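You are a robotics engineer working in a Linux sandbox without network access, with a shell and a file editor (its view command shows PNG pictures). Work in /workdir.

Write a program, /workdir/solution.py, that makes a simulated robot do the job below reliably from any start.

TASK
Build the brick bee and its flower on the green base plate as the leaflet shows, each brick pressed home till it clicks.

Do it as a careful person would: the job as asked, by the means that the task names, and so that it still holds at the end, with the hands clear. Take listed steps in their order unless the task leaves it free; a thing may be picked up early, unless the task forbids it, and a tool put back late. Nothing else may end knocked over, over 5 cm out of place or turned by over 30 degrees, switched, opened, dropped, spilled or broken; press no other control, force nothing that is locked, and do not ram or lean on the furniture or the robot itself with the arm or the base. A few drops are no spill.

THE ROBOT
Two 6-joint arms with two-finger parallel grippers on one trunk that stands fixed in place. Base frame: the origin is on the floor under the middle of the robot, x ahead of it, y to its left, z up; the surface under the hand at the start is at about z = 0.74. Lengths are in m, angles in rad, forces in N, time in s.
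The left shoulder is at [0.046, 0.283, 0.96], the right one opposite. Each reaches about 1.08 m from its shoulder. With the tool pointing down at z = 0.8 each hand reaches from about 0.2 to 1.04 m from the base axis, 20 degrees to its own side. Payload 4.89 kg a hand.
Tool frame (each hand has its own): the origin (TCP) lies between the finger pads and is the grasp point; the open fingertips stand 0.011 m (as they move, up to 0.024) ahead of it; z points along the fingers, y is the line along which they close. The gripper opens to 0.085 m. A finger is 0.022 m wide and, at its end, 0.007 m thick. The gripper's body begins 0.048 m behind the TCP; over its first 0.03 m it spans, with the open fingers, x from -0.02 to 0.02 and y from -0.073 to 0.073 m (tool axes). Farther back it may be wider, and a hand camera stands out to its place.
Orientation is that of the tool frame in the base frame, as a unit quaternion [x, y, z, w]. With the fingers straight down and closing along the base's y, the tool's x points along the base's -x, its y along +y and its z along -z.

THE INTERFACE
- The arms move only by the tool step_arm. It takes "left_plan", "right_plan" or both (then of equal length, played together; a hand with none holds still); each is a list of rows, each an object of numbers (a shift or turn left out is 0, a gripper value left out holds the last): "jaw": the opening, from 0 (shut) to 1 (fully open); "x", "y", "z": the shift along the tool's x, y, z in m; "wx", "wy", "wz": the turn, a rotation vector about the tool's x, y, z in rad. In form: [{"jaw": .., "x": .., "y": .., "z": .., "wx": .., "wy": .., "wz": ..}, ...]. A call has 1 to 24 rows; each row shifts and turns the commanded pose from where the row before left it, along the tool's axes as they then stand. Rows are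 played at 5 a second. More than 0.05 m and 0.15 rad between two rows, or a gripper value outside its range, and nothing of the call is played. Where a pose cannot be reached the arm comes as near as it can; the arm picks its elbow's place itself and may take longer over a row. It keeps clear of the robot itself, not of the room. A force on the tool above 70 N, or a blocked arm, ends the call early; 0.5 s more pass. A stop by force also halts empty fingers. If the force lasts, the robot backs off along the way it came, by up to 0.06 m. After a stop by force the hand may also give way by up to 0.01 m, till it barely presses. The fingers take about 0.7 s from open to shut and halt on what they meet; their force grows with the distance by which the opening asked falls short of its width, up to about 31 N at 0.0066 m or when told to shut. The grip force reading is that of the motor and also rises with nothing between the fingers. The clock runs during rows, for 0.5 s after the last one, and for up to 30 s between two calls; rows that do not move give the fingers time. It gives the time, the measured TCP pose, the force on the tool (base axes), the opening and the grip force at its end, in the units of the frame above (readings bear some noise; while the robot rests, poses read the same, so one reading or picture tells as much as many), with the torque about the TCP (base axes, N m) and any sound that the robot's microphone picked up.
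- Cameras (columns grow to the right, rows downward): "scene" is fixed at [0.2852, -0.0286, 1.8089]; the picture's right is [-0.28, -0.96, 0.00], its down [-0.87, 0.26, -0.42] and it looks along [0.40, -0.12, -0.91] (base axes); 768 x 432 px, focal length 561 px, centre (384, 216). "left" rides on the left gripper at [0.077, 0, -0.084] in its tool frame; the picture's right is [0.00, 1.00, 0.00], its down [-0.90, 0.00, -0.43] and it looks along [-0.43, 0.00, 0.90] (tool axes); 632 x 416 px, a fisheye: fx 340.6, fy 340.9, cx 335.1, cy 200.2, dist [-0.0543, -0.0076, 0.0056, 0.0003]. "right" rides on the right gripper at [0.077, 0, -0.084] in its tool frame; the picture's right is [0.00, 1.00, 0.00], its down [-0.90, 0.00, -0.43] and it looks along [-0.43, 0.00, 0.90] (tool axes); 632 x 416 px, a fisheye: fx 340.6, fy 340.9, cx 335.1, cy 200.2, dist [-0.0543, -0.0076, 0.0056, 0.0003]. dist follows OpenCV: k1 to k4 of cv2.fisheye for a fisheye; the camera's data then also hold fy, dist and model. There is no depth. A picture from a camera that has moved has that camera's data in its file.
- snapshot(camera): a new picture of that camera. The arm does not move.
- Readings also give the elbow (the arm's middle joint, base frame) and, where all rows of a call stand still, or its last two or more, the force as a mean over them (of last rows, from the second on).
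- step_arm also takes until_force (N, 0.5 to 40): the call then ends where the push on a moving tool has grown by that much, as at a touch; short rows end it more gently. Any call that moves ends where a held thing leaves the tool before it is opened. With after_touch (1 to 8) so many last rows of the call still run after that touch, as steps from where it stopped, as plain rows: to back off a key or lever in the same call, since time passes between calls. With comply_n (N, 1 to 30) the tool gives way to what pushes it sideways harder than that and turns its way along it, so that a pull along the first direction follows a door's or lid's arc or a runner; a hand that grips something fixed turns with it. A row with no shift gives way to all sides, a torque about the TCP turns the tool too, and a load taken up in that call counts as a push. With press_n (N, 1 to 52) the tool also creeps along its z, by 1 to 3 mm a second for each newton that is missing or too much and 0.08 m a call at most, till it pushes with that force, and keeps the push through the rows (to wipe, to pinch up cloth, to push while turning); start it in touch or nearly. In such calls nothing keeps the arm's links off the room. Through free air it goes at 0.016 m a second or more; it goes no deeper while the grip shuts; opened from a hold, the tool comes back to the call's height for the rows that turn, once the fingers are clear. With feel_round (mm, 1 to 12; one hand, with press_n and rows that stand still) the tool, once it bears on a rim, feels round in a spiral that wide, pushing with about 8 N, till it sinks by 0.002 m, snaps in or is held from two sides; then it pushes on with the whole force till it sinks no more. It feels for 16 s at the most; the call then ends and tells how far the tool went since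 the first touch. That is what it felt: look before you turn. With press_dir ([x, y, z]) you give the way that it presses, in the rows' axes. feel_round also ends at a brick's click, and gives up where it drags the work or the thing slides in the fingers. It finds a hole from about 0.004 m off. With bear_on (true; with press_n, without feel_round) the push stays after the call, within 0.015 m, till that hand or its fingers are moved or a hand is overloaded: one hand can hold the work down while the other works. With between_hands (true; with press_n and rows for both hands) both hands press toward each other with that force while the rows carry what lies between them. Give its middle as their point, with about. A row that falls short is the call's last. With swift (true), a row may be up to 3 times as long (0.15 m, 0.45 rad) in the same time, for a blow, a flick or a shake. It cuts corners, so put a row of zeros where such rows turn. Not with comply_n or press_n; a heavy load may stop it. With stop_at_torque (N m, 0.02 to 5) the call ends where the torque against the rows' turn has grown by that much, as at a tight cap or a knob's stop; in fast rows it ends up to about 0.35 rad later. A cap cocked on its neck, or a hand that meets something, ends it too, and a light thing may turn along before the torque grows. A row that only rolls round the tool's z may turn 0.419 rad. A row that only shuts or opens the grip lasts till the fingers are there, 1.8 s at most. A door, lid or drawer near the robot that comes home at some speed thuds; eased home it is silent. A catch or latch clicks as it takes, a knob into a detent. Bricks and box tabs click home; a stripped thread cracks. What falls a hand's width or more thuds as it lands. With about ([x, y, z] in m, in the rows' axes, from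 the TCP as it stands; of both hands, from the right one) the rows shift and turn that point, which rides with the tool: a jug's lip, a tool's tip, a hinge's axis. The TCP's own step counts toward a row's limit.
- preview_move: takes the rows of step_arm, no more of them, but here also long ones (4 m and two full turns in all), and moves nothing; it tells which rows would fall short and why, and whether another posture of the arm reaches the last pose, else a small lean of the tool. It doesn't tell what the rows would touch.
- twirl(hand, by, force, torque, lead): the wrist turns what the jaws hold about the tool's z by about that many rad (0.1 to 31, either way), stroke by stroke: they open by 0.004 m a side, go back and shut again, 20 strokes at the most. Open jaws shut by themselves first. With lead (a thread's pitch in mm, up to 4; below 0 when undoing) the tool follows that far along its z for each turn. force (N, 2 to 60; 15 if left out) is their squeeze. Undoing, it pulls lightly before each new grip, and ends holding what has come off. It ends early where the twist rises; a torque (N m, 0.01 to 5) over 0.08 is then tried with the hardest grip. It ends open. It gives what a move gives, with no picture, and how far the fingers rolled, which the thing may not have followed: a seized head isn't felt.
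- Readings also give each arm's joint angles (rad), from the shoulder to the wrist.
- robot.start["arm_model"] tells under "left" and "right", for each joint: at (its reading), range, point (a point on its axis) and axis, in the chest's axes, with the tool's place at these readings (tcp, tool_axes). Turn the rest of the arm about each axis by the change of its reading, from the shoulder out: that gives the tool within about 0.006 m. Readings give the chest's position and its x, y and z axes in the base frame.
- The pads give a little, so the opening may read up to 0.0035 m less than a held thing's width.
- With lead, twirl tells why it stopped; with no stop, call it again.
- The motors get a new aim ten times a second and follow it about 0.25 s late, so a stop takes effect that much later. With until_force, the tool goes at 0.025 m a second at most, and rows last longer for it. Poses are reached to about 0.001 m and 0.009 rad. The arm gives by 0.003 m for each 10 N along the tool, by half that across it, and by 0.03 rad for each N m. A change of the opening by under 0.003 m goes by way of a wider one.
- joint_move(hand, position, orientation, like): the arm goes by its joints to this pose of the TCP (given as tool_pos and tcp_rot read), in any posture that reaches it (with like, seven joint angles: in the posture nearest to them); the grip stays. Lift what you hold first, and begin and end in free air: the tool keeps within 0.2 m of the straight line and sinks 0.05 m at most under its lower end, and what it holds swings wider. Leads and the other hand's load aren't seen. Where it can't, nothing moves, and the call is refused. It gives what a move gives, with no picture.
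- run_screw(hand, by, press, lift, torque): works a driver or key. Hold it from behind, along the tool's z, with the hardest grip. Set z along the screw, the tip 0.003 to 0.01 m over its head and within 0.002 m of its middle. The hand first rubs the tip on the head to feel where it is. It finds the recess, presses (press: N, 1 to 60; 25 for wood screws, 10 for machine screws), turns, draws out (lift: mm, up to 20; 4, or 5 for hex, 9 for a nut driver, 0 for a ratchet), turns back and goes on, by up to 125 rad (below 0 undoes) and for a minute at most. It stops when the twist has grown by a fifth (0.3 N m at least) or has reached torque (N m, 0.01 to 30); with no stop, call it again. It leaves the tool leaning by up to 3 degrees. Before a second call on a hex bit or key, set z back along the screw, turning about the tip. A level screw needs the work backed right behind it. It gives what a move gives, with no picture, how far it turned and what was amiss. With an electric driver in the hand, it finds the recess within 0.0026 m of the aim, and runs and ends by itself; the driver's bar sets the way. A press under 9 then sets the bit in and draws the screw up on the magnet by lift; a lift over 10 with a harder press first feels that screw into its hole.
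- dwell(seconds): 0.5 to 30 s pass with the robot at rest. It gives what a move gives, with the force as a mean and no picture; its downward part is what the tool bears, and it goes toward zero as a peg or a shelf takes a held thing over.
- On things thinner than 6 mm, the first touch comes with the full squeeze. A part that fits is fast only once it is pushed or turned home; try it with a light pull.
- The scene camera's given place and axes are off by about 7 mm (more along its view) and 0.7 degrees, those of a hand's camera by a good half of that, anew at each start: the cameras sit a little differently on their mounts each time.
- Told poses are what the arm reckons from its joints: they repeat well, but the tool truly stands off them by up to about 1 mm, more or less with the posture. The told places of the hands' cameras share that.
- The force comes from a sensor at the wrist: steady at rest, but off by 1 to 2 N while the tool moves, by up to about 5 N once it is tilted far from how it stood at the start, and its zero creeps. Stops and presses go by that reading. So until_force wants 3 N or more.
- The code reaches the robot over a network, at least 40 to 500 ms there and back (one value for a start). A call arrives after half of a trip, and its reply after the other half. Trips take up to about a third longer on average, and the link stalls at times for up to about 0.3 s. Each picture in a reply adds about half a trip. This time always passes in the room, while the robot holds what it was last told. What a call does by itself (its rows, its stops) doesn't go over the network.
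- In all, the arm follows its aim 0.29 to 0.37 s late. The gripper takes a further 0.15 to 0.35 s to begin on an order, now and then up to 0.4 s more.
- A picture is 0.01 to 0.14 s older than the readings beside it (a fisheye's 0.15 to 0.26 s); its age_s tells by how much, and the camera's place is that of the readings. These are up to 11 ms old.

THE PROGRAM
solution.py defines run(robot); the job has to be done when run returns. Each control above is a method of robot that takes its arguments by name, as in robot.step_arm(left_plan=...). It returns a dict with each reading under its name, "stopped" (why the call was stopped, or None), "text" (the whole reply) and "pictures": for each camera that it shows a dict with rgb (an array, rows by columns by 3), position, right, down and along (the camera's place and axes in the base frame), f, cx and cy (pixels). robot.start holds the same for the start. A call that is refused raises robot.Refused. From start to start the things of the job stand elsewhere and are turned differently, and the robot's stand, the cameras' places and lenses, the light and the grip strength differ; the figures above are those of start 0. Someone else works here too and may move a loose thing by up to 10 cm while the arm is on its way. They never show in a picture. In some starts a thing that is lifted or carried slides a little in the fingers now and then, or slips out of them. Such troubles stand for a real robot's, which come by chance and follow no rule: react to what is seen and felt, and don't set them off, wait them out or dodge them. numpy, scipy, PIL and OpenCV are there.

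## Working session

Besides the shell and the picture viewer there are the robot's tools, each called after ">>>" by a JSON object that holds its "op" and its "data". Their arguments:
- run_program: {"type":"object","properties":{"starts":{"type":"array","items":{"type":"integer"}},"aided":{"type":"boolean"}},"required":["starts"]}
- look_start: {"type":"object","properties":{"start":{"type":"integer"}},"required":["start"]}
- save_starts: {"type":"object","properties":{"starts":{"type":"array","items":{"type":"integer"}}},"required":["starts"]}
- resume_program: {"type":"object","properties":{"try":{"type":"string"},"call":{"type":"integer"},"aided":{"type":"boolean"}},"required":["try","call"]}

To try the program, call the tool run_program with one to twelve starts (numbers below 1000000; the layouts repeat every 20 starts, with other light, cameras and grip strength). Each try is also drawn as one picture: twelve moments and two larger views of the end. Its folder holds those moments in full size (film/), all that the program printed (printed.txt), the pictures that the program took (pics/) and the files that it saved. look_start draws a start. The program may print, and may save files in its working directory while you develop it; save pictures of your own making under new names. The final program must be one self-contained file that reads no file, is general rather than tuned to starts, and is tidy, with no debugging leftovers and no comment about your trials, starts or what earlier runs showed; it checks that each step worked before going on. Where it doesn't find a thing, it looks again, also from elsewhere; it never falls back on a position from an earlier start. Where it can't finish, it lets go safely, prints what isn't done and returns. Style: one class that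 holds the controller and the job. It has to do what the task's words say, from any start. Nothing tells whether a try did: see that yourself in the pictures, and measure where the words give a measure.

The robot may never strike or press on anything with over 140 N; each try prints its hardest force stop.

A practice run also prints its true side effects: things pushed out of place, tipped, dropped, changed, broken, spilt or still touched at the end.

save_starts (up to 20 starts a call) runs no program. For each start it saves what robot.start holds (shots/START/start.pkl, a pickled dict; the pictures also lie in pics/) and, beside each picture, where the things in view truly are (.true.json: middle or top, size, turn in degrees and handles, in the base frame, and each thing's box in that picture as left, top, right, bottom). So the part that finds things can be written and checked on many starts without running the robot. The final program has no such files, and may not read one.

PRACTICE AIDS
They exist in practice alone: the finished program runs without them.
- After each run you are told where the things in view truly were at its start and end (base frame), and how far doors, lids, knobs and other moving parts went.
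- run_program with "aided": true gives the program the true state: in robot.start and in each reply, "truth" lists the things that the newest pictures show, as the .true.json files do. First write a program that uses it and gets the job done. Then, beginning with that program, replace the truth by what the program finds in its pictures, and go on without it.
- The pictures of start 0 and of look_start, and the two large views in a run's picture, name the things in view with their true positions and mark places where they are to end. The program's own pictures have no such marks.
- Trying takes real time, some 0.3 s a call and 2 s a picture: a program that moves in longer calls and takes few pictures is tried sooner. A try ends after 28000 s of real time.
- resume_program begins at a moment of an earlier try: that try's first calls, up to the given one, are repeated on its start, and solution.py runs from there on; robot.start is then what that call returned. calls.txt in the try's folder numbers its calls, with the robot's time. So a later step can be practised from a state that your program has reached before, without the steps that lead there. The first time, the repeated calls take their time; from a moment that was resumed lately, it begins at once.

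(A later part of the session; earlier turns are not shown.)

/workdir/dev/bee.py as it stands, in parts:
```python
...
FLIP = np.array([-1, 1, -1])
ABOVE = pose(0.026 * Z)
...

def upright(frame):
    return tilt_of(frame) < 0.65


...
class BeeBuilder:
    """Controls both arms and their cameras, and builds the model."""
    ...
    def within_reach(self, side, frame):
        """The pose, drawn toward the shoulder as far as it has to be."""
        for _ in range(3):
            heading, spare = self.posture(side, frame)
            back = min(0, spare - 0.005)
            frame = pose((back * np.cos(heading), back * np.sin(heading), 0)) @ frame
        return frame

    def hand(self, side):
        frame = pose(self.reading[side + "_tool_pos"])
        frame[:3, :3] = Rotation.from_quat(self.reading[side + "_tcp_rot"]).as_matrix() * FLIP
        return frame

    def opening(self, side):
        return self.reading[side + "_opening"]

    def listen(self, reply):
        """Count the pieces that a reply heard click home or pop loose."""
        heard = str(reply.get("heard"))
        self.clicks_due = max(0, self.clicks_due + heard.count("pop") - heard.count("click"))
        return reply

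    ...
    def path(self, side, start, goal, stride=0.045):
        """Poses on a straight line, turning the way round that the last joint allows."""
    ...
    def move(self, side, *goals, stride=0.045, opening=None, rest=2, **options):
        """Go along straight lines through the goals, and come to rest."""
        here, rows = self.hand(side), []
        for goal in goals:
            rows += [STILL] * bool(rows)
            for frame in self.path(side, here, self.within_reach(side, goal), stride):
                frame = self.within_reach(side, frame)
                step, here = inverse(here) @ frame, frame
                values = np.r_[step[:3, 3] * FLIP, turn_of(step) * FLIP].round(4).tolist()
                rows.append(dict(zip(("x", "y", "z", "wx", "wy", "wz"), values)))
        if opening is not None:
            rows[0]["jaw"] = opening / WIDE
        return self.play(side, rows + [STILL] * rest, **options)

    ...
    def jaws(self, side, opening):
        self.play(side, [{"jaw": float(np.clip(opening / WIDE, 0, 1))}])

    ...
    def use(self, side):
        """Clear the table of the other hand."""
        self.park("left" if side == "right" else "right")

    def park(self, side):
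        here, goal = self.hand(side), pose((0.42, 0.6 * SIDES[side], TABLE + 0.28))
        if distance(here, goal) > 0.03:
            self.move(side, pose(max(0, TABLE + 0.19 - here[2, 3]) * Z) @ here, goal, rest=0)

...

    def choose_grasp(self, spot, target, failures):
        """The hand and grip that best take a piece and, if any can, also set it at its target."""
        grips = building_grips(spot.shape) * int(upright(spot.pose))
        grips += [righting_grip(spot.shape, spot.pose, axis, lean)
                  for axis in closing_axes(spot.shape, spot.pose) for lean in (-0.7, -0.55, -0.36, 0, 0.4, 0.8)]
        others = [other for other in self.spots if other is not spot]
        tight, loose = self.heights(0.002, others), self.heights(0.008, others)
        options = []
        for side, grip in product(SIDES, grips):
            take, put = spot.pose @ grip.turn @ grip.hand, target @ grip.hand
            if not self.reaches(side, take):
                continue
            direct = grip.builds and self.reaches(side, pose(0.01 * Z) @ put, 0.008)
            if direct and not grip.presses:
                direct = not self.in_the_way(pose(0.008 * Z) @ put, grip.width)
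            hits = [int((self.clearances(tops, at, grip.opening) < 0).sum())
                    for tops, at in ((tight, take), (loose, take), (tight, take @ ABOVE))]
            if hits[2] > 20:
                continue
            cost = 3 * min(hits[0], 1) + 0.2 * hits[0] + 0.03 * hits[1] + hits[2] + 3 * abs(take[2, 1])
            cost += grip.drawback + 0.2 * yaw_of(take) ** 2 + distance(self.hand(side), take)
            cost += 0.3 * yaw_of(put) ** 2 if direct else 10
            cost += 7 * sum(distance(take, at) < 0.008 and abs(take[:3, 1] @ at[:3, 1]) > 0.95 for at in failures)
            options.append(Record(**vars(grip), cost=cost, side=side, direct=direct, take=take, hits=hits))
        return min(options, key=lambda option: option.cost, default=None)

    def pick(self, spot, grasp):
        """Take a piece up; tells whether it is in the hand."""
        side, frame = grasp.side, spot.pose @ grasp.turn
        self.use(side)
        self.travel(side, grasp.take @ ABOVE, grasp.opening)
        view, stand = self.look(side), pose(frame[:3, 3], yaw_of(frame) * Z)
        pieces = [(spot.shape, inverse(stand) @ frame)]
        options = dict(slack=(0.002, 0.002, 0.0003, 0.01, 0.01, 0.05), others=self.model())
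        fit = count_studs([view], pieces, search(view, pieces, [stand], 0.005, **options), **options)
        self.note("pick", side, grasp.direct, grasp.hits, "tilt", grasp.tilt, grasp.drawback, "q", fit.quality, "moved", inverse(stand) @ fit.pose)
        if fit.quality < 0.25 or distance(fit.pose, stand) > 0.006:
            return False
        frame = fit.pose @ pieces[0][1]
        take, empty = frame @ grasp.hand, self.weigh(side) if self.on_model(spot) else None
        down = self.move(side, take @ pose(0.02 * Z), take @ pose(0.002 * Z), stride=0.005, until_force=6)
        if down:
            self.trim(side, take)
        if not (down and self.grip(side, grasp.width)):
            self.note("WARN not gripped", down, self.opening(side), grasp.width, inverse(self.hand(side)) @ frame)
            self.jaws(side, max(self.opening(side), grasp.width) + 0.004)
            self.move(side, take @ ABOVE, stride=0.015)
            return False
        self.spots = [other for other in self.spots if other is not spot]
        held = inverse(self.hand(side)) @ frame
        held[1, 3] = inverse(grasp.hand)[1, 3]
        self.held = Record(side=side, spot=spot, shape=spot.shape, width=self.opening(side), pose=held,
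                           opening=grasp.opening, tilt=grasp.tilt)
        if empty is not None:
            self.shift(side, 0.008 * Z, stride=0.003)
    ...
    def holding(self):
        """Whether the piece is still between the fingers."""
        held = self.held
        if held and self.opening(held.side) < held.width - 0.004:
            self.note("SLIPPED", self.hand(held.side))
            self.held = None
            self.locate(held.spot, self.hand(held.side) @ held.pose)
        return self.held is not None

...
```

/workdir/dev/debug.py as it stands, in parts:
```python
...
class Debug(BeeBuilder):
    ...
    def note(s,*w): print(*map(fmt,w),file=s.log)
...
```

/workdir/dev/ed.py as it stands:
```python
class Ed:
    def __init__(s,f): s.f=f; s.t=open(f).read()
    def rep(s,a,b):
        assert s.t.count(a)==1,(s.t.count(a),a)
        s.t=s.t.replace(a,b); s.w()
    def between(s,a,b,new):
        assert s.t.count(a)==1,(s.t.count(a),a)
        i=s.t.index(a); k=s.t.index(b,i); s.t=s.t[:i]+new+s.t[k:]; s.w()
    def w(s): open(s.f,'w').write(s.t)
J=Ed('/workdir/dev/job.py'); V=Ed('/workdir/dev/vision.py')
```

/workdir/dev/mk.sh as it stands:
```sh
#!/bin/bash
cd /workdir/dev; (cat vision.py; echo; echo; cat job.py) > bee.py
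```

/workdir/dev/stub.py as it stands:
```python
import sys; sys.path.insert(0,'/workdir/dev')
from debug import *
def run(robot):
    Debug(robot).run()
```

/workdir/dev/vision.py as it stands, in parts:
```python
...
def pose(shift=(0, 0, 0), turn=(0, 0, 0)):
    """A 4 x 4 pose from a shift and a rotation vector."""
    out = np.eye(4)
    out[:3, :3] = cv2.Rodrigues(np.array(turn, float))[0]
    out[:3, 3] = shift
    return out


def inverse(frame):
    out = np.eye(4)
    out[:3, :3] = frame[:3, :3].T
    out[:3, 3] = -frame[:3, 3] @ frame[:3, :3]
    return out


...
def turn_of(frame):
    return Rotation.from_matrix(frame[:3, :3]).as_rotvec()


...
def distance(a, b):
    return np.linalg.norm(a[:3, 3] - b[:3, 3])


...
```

View /workdir/tmp/tr_222_306_370.png

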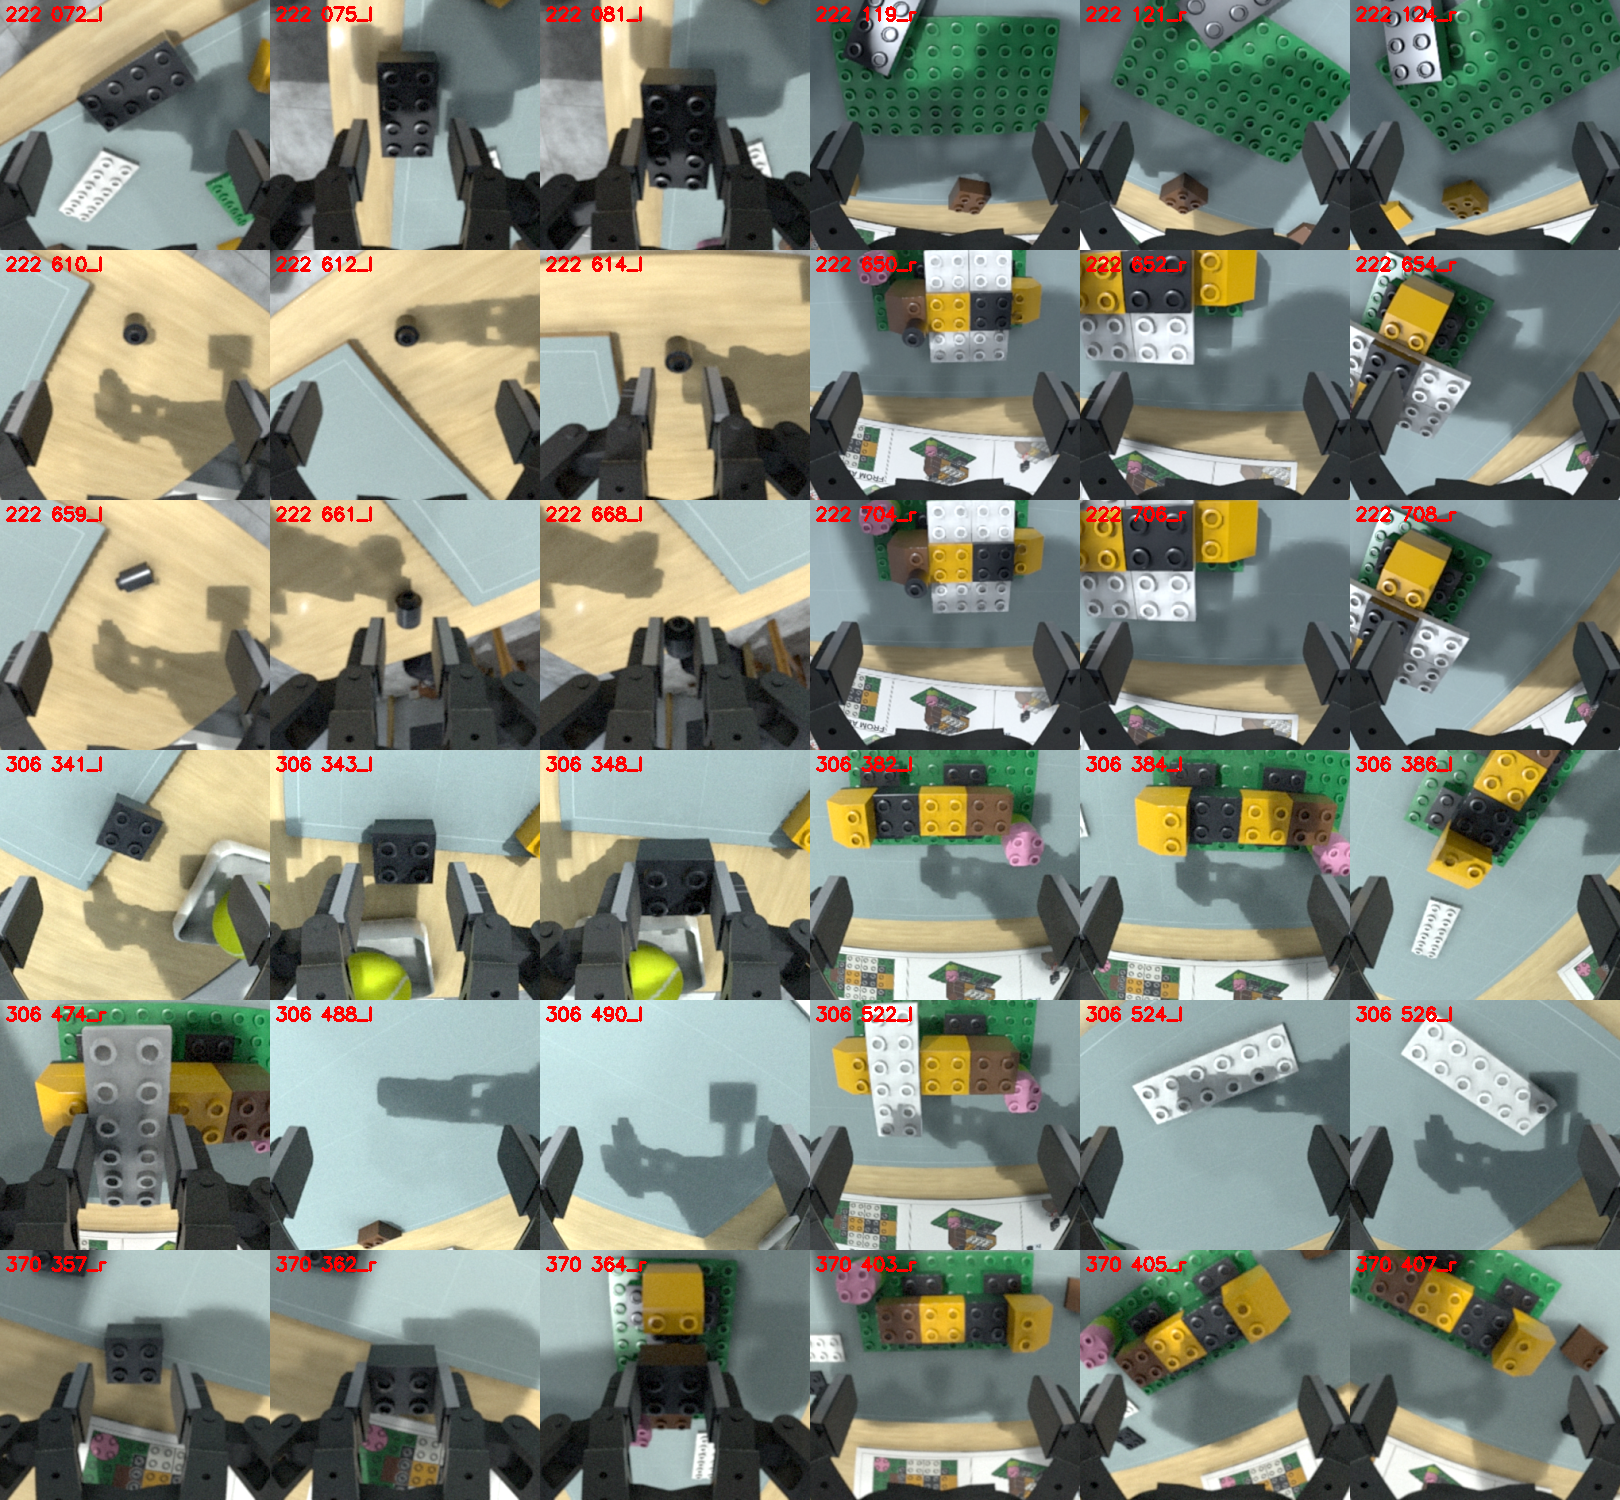

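View /workdir/tmp/tr_349.png

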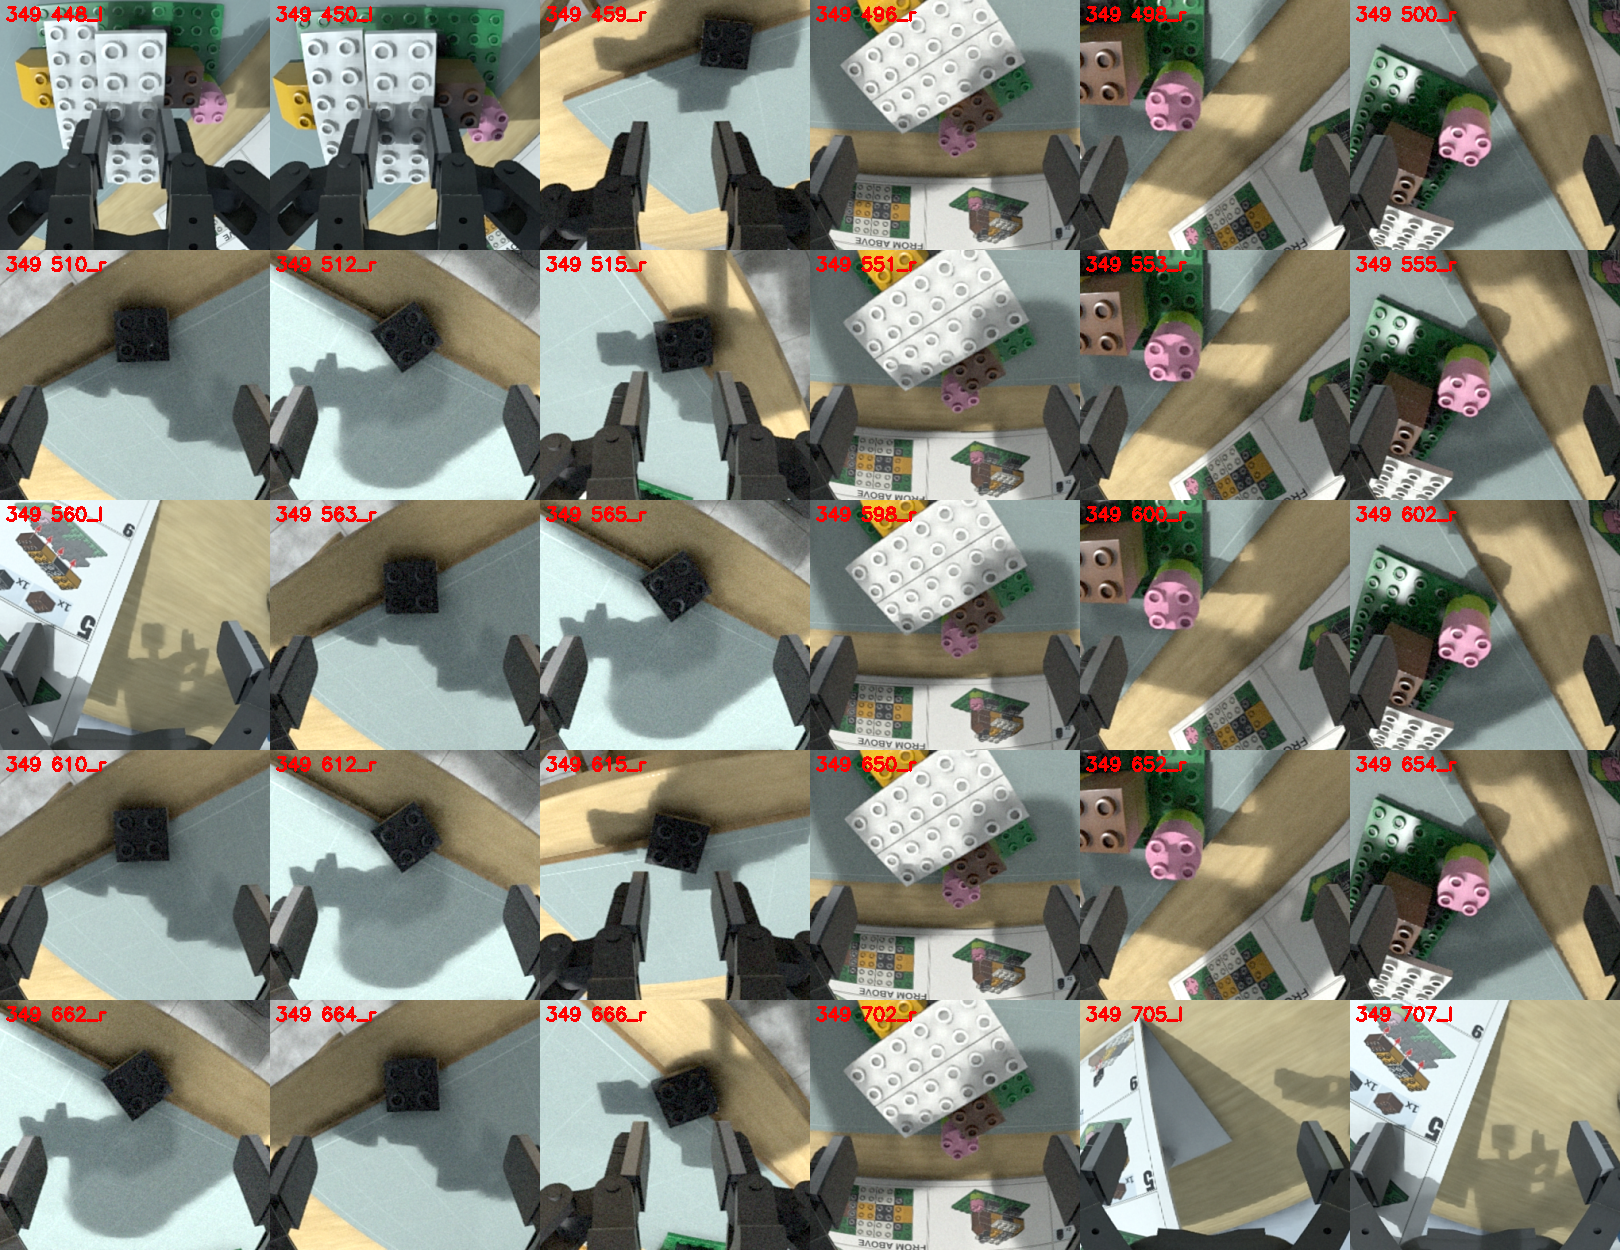

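View /workdir/tmp/tr_391.png

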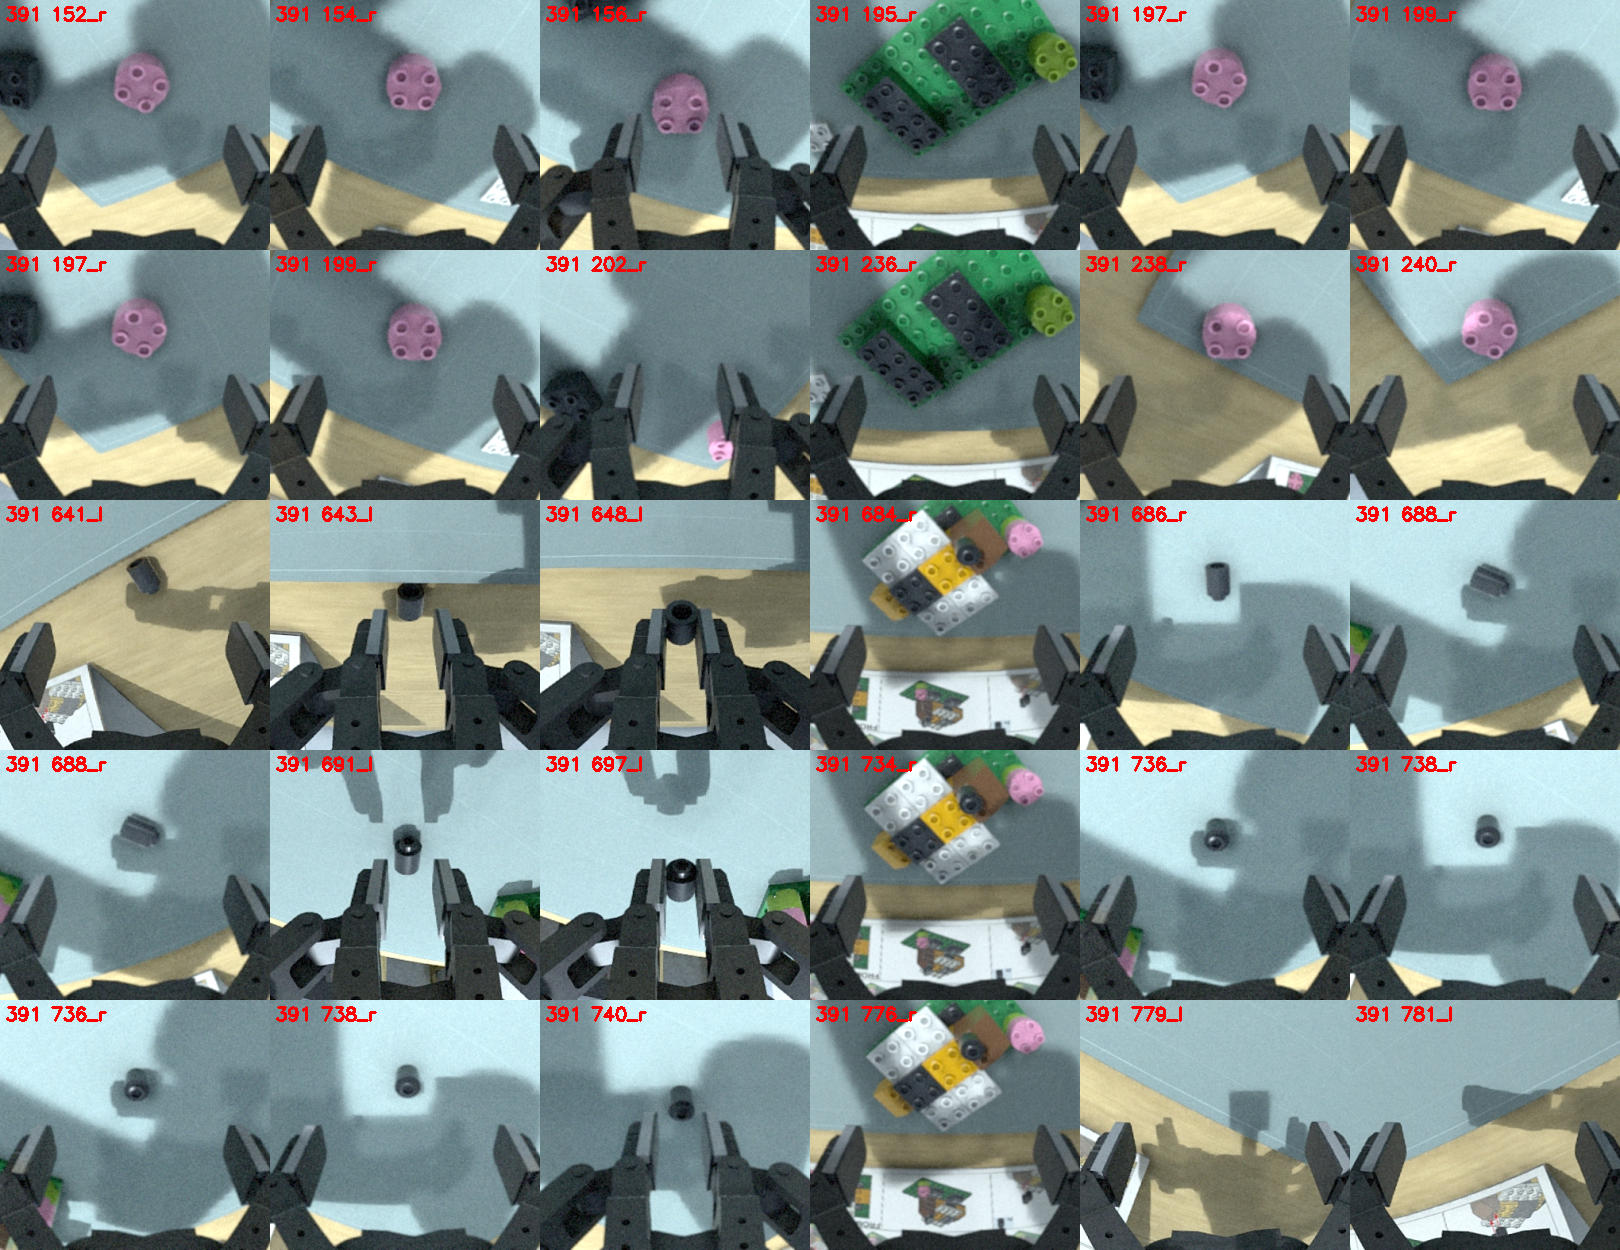

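```bash
cd /workdir/runs; awk '/^===== 16/,/^===== 17/' 023_start109/log.txt | grep -v "snap\|^STATE" | grep -B3 -A6 "^pick" | cut -c1-260 | head -70; sed -n 418,432p 026_start349/calls.txt | tr '\n' ';'
```

```text
   #625 t1103.0 r n10 [0.4161, -0.3437, 0.818] F [-0.2, -1.5, 0.2] o 0.085   
examine black [35.09 33.30] -> black 2x2 plate 0.505 164.8 <408.34 -348.88 747.99 | 0.5 -22.6 64.4> tilt 23
   #627 t1111.1 r n13 [0.3932, -0.3478, 0.8119] F [1.2, -0.6, 1.2] o 0.0289   {'right hand out of reach, approached as far as the arm can': "row 8 (row 8: the arm would meet the robot's body; short by 0.003 m and 0.122 rad)"}
pick right True [0, 1, 0] tilt 0 2.5 q 0.4981 moved <-0.02 -0.30 -0.09 | -0.1 -0.2 0.1>
   #629 t1112.3 r n11 [0.3933, -0.3478, 0.8119] F [1.0, -0.5, 0.8] o 0.0289 {'until_force': 6}  {'right hand out of reach, approached as far as the arm can': "row 1 (row 1: the arm would meet the robot's body; short by 0.005 m and 0.07 rad)"}
WARN not gripped False 0.0289 0.0254 <-4.30 -2.71 -65.52 | 1.2 -5.4 -13.2>
   #630 t1113.6 r n1 [0.3932, -0.3478, 0.8119] F [0.6, -0.1, 1.2] o 0.0328   
   #631 t1114.6 r n4 [0.3933, -0.3478, 0.8119] F [0.4, 0.1, 1.4] o 0.0328   {'right hand out of reach, approached as far as the arm can': "row 1 (row 1: the arm would meet the robot's body; short by 0.007 m and 0.122 rad)"}
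TROUBLE
   #632 t1117.4 r n10 [0.4196, -0.6013, 1.0188] F [-0.3, -0.3, -0.2] o 0.0328   
--
   #666 t1166.6 r n10 [0.4147, -0.3434, 0.8189] F [0.3, -1.3, 0.1] o 0.085   
examine black [35.09 33.30] -> black 2x2 plate 0.4408 139.6 <407.51 -349.21 748.79 | -2.0 -20.8 153.7> tilt 21
   #668 t1174.2 r n10 [0.3913, -0.3466, 0.8123] F [0.7, -0.9, 0.6] o 0.0293   {'right hand out of reach, approached as far as the arm can': "row 6 (row 6: the arm would meet the robot's body; short by 0.004 m and 0.105 rad)"}
pick right True [0, 0, 0] tilt 0 2.5 q 0.4789 moved <-0.04 0.12 -0.00 | -0.1 -0.4 1.4>
   #670 t1175.3 r n11 [0.3914, -0.3467, 0.8123] F [0.6, -1.3, 0.5] o 0.0293 {'until_force': 6}  {'right hand out of reach, approached as far as the arm can': "row 1 (row 1: the arm would meet the robot's body; short by 0.004 m and 0.035 rad)"}
WARN not gripped False 0.0293 0.0254 <-2.28 2.97 -65.43 | -2.9 -2.4 6.2>
   #671 t1176.7 r n1 [0.3913, -0.3467, 0.8123] F [1.0, -1.4, 0.5] o 0.0331   
   #672 t1177.7 r n4 [0.3913, -0.3467, 0.8123] F [0.5, -1.7, 0.4] o 0.0331   {'right hand out of reach, approached as far as the arm can': "row 1 (row 1: the arm would meet the robot's body; short by 0.006 m and 0.07 rad)"}
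TROUBLE
   #673 t1181.2 r n13 [0.4195, -0.6003, 1.0196] F [-1.4, 0.5, -0.6] o 0.0331   
--
   #707 t1229.5 r n10 [0.4162, -0.344, 0.8188] F [-0.9, -0.2, -0.1] o 0.085   
examine black [35.09 32.41] -> black 2x2 plate 0.4917 158.7 <408.13 -348.73 748.34 | 1.2 -23.2 -25.5> tilt 23
   #709 t1237.7 r n13 [0.3931, -0.3476, 0.813] F [0.3, -0.5, 0.7] o 0.0293   {'right hand out of reach, approached as far as the arm can': "row 8 (row 8: the arm would meet the robot's body; short by 0.004 m and 0.122 rad)"}
pick right True [0, 0, 0] tilt 0 2.5 q 0.5366 moved <0.13 0.08 -0.13 | 0.0 -0.2 0.8>
   #711 t1238.8 r n11 [0.3932, -0.3475, 0.8131] F [0.0, -0.4, 0.5] o 0.0293 {'until_force': 6}  {'right hand out of reach, approached as far as the arm can': "row 1 (row 1: the arm would meet the robot's body; short by 0.005 m and 0.07 rad)"}
WARN not gripped False 0.0293 0.0254 <-4.23 -3.22 -66.42 | 1.7 -5.9 -13.5>
   #712 t1240.2 r n1 [0.3931, -0.3475, 0.8131] F [-0.1, -0.6, 0.6] o 0.0331   
   #713 t1241.2 r n5 [0.3932, -0.3475, 0.8131] F [0.5, -0.9, 0.6] o 0.0331   {'right hand out of reach, approached as far as the arm can': "row 1 (row 1: the arm would meet the robot's body; short by 0.005 m and 0.087 rad)"}
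TROUBLE
   #714 t1243.9 r n10 [0.4197, -0.6002, 1.0188] F [-0.8, 0.6, -0.1] o 0.0331   
--
   #748 t1293.3 r n10 [0.4154, -0.3515, 0.8185] F [-0.3, 0.4, 0.4] o 0.0846   
examine black [35.99 32.41] -> black 2x2 plate 0.4556 147 <407.94 -348.85 748.66 | 1.2 -22.5 64.8> tilt 23
   #750 t1302.9 r n18 [0.3934, -0.3502, 0.8123] F [0.2, -0.3, 1.0] o 0.0293   {'right hand out of reach, approached as far as the arm can': "row 12 (row 12: the arm would meet the robot's body; short by 0.002 m and 0.122 rad)"}
pick right True [0, 0, 0] tilt 0 2.5 q 0.5125 moved <-0.36 -0.14 -0.16 | -0.1 0.1 0.2>
   #752 t1304.1 r n11 [0.3934, -0.3503, 0.8123] F [0.3, -0.4, 1.1] o 0.0293 {'until_force': 6}  {'right hand out of reach, approached as far as the arm can': "row 1 (row 1: the arm would meet the robot's body; short by 0.005 m and 0.105 rad)"}
WARN not gripped False 0.0293 0.0254 <-3.89 3.44 -65.23 | -3.3 -4.0 23.2>
   #753 t1305.8 r n1 [0.3934, -0.3503, 0.8123] F [0.3, -0.5, 0.9] o 0.0331   
   #754 t1306.8 r n6 [0.3934, -0.3503, 0.8123] F [0.6, -0.4, 0.9] o 0.0331   {'right hand out of reach, approached as far as the arm can': "row 1 (row 1: the arm would meet the robot's body; short by 0.003 m and 0.105 rad)"}
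TROUBLE
   #755 t1309.8 r n11 [0.421, -0.6, 1.0204] F [-0.5, 0.4, 0.9] o 0.0331   
--
   #789 t1358.6 r n10 [0.4159, -0.3445, 0.8187] F [0.1, -0.3, 0.0] o 0.085   
examine black [35.09 33.30] -> black 2x2 plate 0.4673 152.2 <408.08 -349.11 748.15 | 0.3 -21.6 64.6> tilt 22
   #791 t1368.8 r n13 [0.4162, -0.3619, 0.8008] F [-1.0, 2.8, 0.8] o 0.0382   
pick right False [0, 4, 0] tilt 0.7423 1.4 q 0.6236 moved <0.22 -0.02 -0.08 | -0.2 -0.0 -0.0>
   #793 t1371.6 r n9 [0.4101, -0.3549, 0.7791] F [-0.9, 2.8, -0.1] o 0.0382 {'until_force': 6}  
   #794 t1373.0 r n3 [0.4088, -0.3547, 0.7772] F [-0.7, 2.4, -0.1] o 0.0382   
   #795 t1374.4 r n1 [0.4088, -0.3547, 0.7772] F [-0.2, 2.1, 0.0] o 0.0316   
   #796 t1375.9 r n4 [0.4164, -0.3625, 0.81] F [-2.1, 2.6, -0.6] o 0.0316   
held q 0.6354 <-0.23 0.11 -0.00 | 0.0 -0.0 -0.2> free 0.6502 <-0.18 0.57 -0.64 | 2.5 -0.0 0.2> 
set down 0.7423 <500.85 -357.79 775.39 | 0.0 42.5 0.0>
--
   #800 t1383.3 r n1 [0.5005, -0.3574, 0.7751] F [-2.4, 1.4, 0.2] o 0.0519   
   #801 t1385.3 r n6 [0.5415, -0.3576, 0.8192] F [-2.3, 2.5, -1.0] o 0.0519   
   #802 t1388.0 r n9 [0.4878, -0.357, 0.7982] F [-0.4, 0.0, -0.1] o 0.0386   
pick right True [0, 0, 0] tilt 0 0 q 0.5337 moved <0.09 0.02 -0.14 | -0.1 -0.1 0.7>
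   #804 t1390.7 r n9 [0.4876, -0.3577, 0.7743] F [-0.6, -0.6, 0.1] o 0.0386 {'until_force': 6}  
   #805 t1392.1 r n3 [0.4876, -0.3575, 0.7726] F [-0.8, -0.7, 0.1] o 0.0386   
   #806 t1393.5 r n1 [0.4876, -0.3575, 0.7726] F [-0.5, -0.7, 0.2] o 0.0316   
   #807 t1395.0 r n4 [0.4876, -0.3575, 0.808] F [-0.8, -1.3, 0.3] o 0.0316   
held q 0.5522 <0.66 -0.29 0.01 | 0.0 -0.0 -1.4> free 0.5573 <1.06 -0.11 -0.41 | 1.6 -0.7 -0.9> 
   #809 t1397.8 r n9 [0.6086, -0.1201, 0.8793] F [-0.3, -0.7, 0.9] o 0.0316   
418 861.8 s step_arm;419 862.1 s snapshot;420 864.6 s step_arm;421 864.9 s snapshot;422 867.2 s step_arm;423 867.4 s snapshot;424 870.3 s step_arm;425 870.6 s snapshot;426 872.9 s step_arm;427 873.2 s snapshot;428 876.1 s step_arm;429 877.2 s step_arm;430 879.6 s step_arm;431 879.8 s snapshot;432 882.8 s step_arm;
```

```bash
cd /workdir/dev; grep -l preview *.py; cat > e10.py <<'E'
from debug import *
def run(robot):
    b=BeeBuilder(robot); b.park('left'); b.park('right')
    def rows(side,*goals):
        here,out=b.hand(side),[]
        for goal in goals:
            p=b.path(side,here,goal)
            for frame in p[::-4][::-1]:
                step,here=inverse(here)@frame,frame
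                out.append(dict(zip(("x","y","z","wx","wy","wz"),np.r_[step[:3,3]*FLIP,turn_of(step)*FLIP].round(4).tolist())))
        return out
    for side,lean,yaw in (('right',-0.39,0.3),('right',0,0.3),('left',-0.39,-0.4),('right',-0.25,1.1)):
        take=pose((0.403,-0.348,0.775),lean*Y)@pose(turn=yaw*Z)
        r=robot.preview_move(**{side+'_plan':rows(side,take@ABOVE,take)})
        print(side,lean,{k:str(v)[:420] for k,v in r.items()})
E
cat > /workdir/solution.py <<'E'
import sys; sys.path.insert(0,'/workdir/dev')
from e10 import run
E
```

```text
(no output)
```

>>> {"op": "resume_program", "data": {"try": "026_start349", "call": 1}}

```text
start 349: the program ran to its end; ended at 7 s after 5 calls; force stops 0; side effects: none; picture: runs/027_start349/film.png
truly, at the start (base frame, m): green base plate middle [0.651, -0.095, 0.754], turned 34.0 degrees; black two-by-four brick middle [0.638, -0.469, 0.761], turned 68.0 degrees; black two-by-four brick middle [0.506, 0.315, 0.761], turned 81.0 degrees; light green round brick middle [0.454, -0.03, 0.761], turned -78.0 degrees; pink round brick middle [0.374, -0.211, 0.752], turned -116.0 degrees; black two-by-eight building plate middle [0.704, 0.073, 0.754], turned 82.0 degrees; yellow two-by-two brick middle [0.458, -0.093, 0.761], turned -106.0 degrees; black two-by-two brick middle [0.513, -0.284, 0.761], turned -106.0 degrees; yellow two-by-two brick middle [0.387, -0.044, 0.752], turned 153.0 degrees; brown two-by-two brick middle [0.41, -0.276, 0.761], turned -8.0 degrees; yellow two-by-two sloped brick middle [0.417, -0.145, 0.761], turned -2.0 degrees; black two-by-two brick middle [0.392, 0.145, 0.757], turned 129.0 degrees; yellow two-by-two brick middle [0.595, 0.058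, 0.761], turned 26.0 degrees; brown two-by-two brick middle [0.469, -0.146, 0.761], turned 77.0 degrees; white two-by-six building plate middle [0.66, -0.265, 0.754], turned -106.0 degrees; white two-by-six building plate middle [0.454, 0.414, 0.745], turned -23.0 degrees
truly, at the end (base frame, m): green base plate middle [0.651, -0.095, 0.754], turned 34.0 degrees; black two-by-four brick middle [0.638, -0.469, 0.761], turned 68.0 degrees; black two-by-four brick middle [0.506, 0.315, 0.761], turned 81.0 degrees; light green round brick middle [0.454, -0.03, 0.761], turned -78.0 degrees; pink round brick middle [0.374, -0.211, 0.752], turned -116.0 degrees; black two-by-eight building plate middle [0.704, 0.073, 0.754], turned 82.0 degrees; yellow two-by-two brick middle [0.458, -0.093, 0.761], turned -106.0 degrees; black two-by-two brick middle [0.513, -0.284, 0.761], turned -106.0 degrees; yellow two-by-two brick middle [0.387, -0.044, 0.752], turned 153.0 degrees; brown two-by-two brick middle [0.41, -0.276, 0.761], turned -8.0 degrees; yellow two-by-two sloped brick middle [0.417, -0.145, 0.761], turned -2.0 degrees; black two-by-two brick middle [0.392, 0.145, 0.757], turned 129.0 degrees; yellow two-by-two brick middle [0.595, 0.058, 0.761], turned 26.0 degrees; brown two-by-two brick middle [0.469, -0.146, 0.761], turned 77.0 degrees; white two-by-six building plate middle [0.66, -0.265, 0.754], turned -106.0 degrees; white two-by-six building plate middle [0.454, 0.414, 0.745], turned -23.0 degrees
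right -0.39 {'stopped': 'None', 'text': "right hand would fall short: row 2, 3 (row 2: the arm would meet the robot's body; short by 0.052 m and 0.087 rad; no clear posture reaches the last pose from here; it does with the tool turned by [-0.209, 0.122, -0.087] rad about the base axes)", 'right hand would fall short': "row 2, 3 (row 2: the arm would meet the robot's body; short by 0.052 m and 0.087 rad; no clear posture reaches the last pose from here; it does with the tool turned by [-0.209, 0.122, -0.087] rad about the base axes)", 'pictures': '{}'}
right 0 {'stopped': 'None', 'text': 'every row is in reach', 'every row is in reach': '', 'pictures': '{}'}
left -0.39 {'stopped': 'None', 'text': 'left hand would fall short: row 6 (row 6: the arm would meet the other arm; short by 0.01 m and 0.0 rad; another posture of the arm reaches the last pose)', 'left hand would fall short': 'row 6 (row 6: the arm would meet the other arm; short by 0.01 m and 0.0 rad; another posture of the arm reaches the last pose)', 'pictures': '{}'}
right -0.25 {'stopped': 'None', 'text': 'every row is in reach', 'every row is in reach': '', 'pictures': '{}'}
```

```bash
cd /workdir/dev; python3 - <<'E'
from ed import *
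J.rep('''def upright(frame):
''','''def row_between(start, goal):
    """The row that takes a hand from one pose to another."""
    step = inverse(start) @ goal
    values = np.r_[step[:3, 3] * FLIP, turn_of(step) * FLIP].round(4).tolist()
    return dict(zip(("x", "y", "z", "wx", "wy", "wz"), values))


def upright(frame):
''')
J.rep('''                step, here = inverse(here) @ frame, frame
                values = np.r_[step[:3, 3] * FLIP, turn_of(step) * FLIP].round(4).tolist()
                rows.append(dict(zip(("x", "y", "z", "wx", "wy", "wz"), values)))
''','''                rows.append(row_between(here, frame))
                here = frame
''')
J.rep('''    def choose_grasp(self''','''    def meets_robot(self, side, take):
        """Whether the robot itself would keep a hand from a grip, with the other hand parked."""
        self.use(side)
        here, above = self.hand(side), self.within_reach(side, take @ ABOVE)
        way = [here, *(self.within_reach(side, at) for at in self.path(side, here, above)[::4]), above, take]
        plan = {side + "_plan": list(map(row_between, way, way[1:]))}
        return "would meet" in self.listen(self.robot.preview_move(**plan))["text"]

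    def choose_grasp(self''')
J.rep('''        return min(options, key=lambda option: option.cost, default=None)
''','''        options.sort(key=lambda option: option.cost)
        return next((option for option in options if not self.meets_robot(option.side, option.take)), None)
''')
J.rep('''        side, frame = grasp.side, spot.pose @ grasp.turn
        self.use(side)
''','''        side, frame = grasp.side, spot.pose @ grasp.turn
''')
J.rep('''distance(fit.pose, stand) > 0.006:
''','''distance(fit.pose, stand) > 0.006:
            print(f"The {spot.shape} is not where it was looked for.")
''')
J.rep('''            self.jaws(side, max(self.opening(side), grasp.width) + 0.004)
''','''            print(f"The {spot.shape} was not gripped.")
            self.jaws(side, max(self.opening(side), grasp.width) + 0.004)
''')
J.rep('''            self.note("SLIPPED", self.hand(held.side))
''','''            self.note("SLIPPED", self.hand(held.side))
            print(f"The {held.shape} has slipped out of the fingers.")
''')
D=Ed('/workdir/dev/debug.py')
D.rep('''            else:
                h=''','''            elif name=='preview_move':
                if 'every row' not in r['text']: print('WARN preview',r['text'][:150],file=s.log)
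            else:
                h=''')
E
./mk.sh; python3 mkfinal.py; cp /workdir/solution.py final_v2.py; cp stub.py /workdir/solution.py; cat /workdir/runs/027_start349/calls.txt
```

```text
unused def __init__
1477 lines; longest 120
1 2.6 s step_arm
2 6.2 s step_arm
3 6.5 s preview_move
4 6.7 s preview_move
5 7.0 s preview_move
6 7.3 s preview_move
```

```bash
cd /workdir/dev; python3 - <<'E'
from ed import *
J.rep('''        side, frame = grasp.side, spot.pose @ grasp.turn
''','''        side, frame = grasp.side, spot.pose @ grasp.turn
        self.use(side)
''')
E
./mk.sh; python3 mkfinal.py; cp /workdir/solution.py final_v2.py; cp stub.py /workdir/solution.py
```

```text
unused def __init__
1478 lines; longest 120
```

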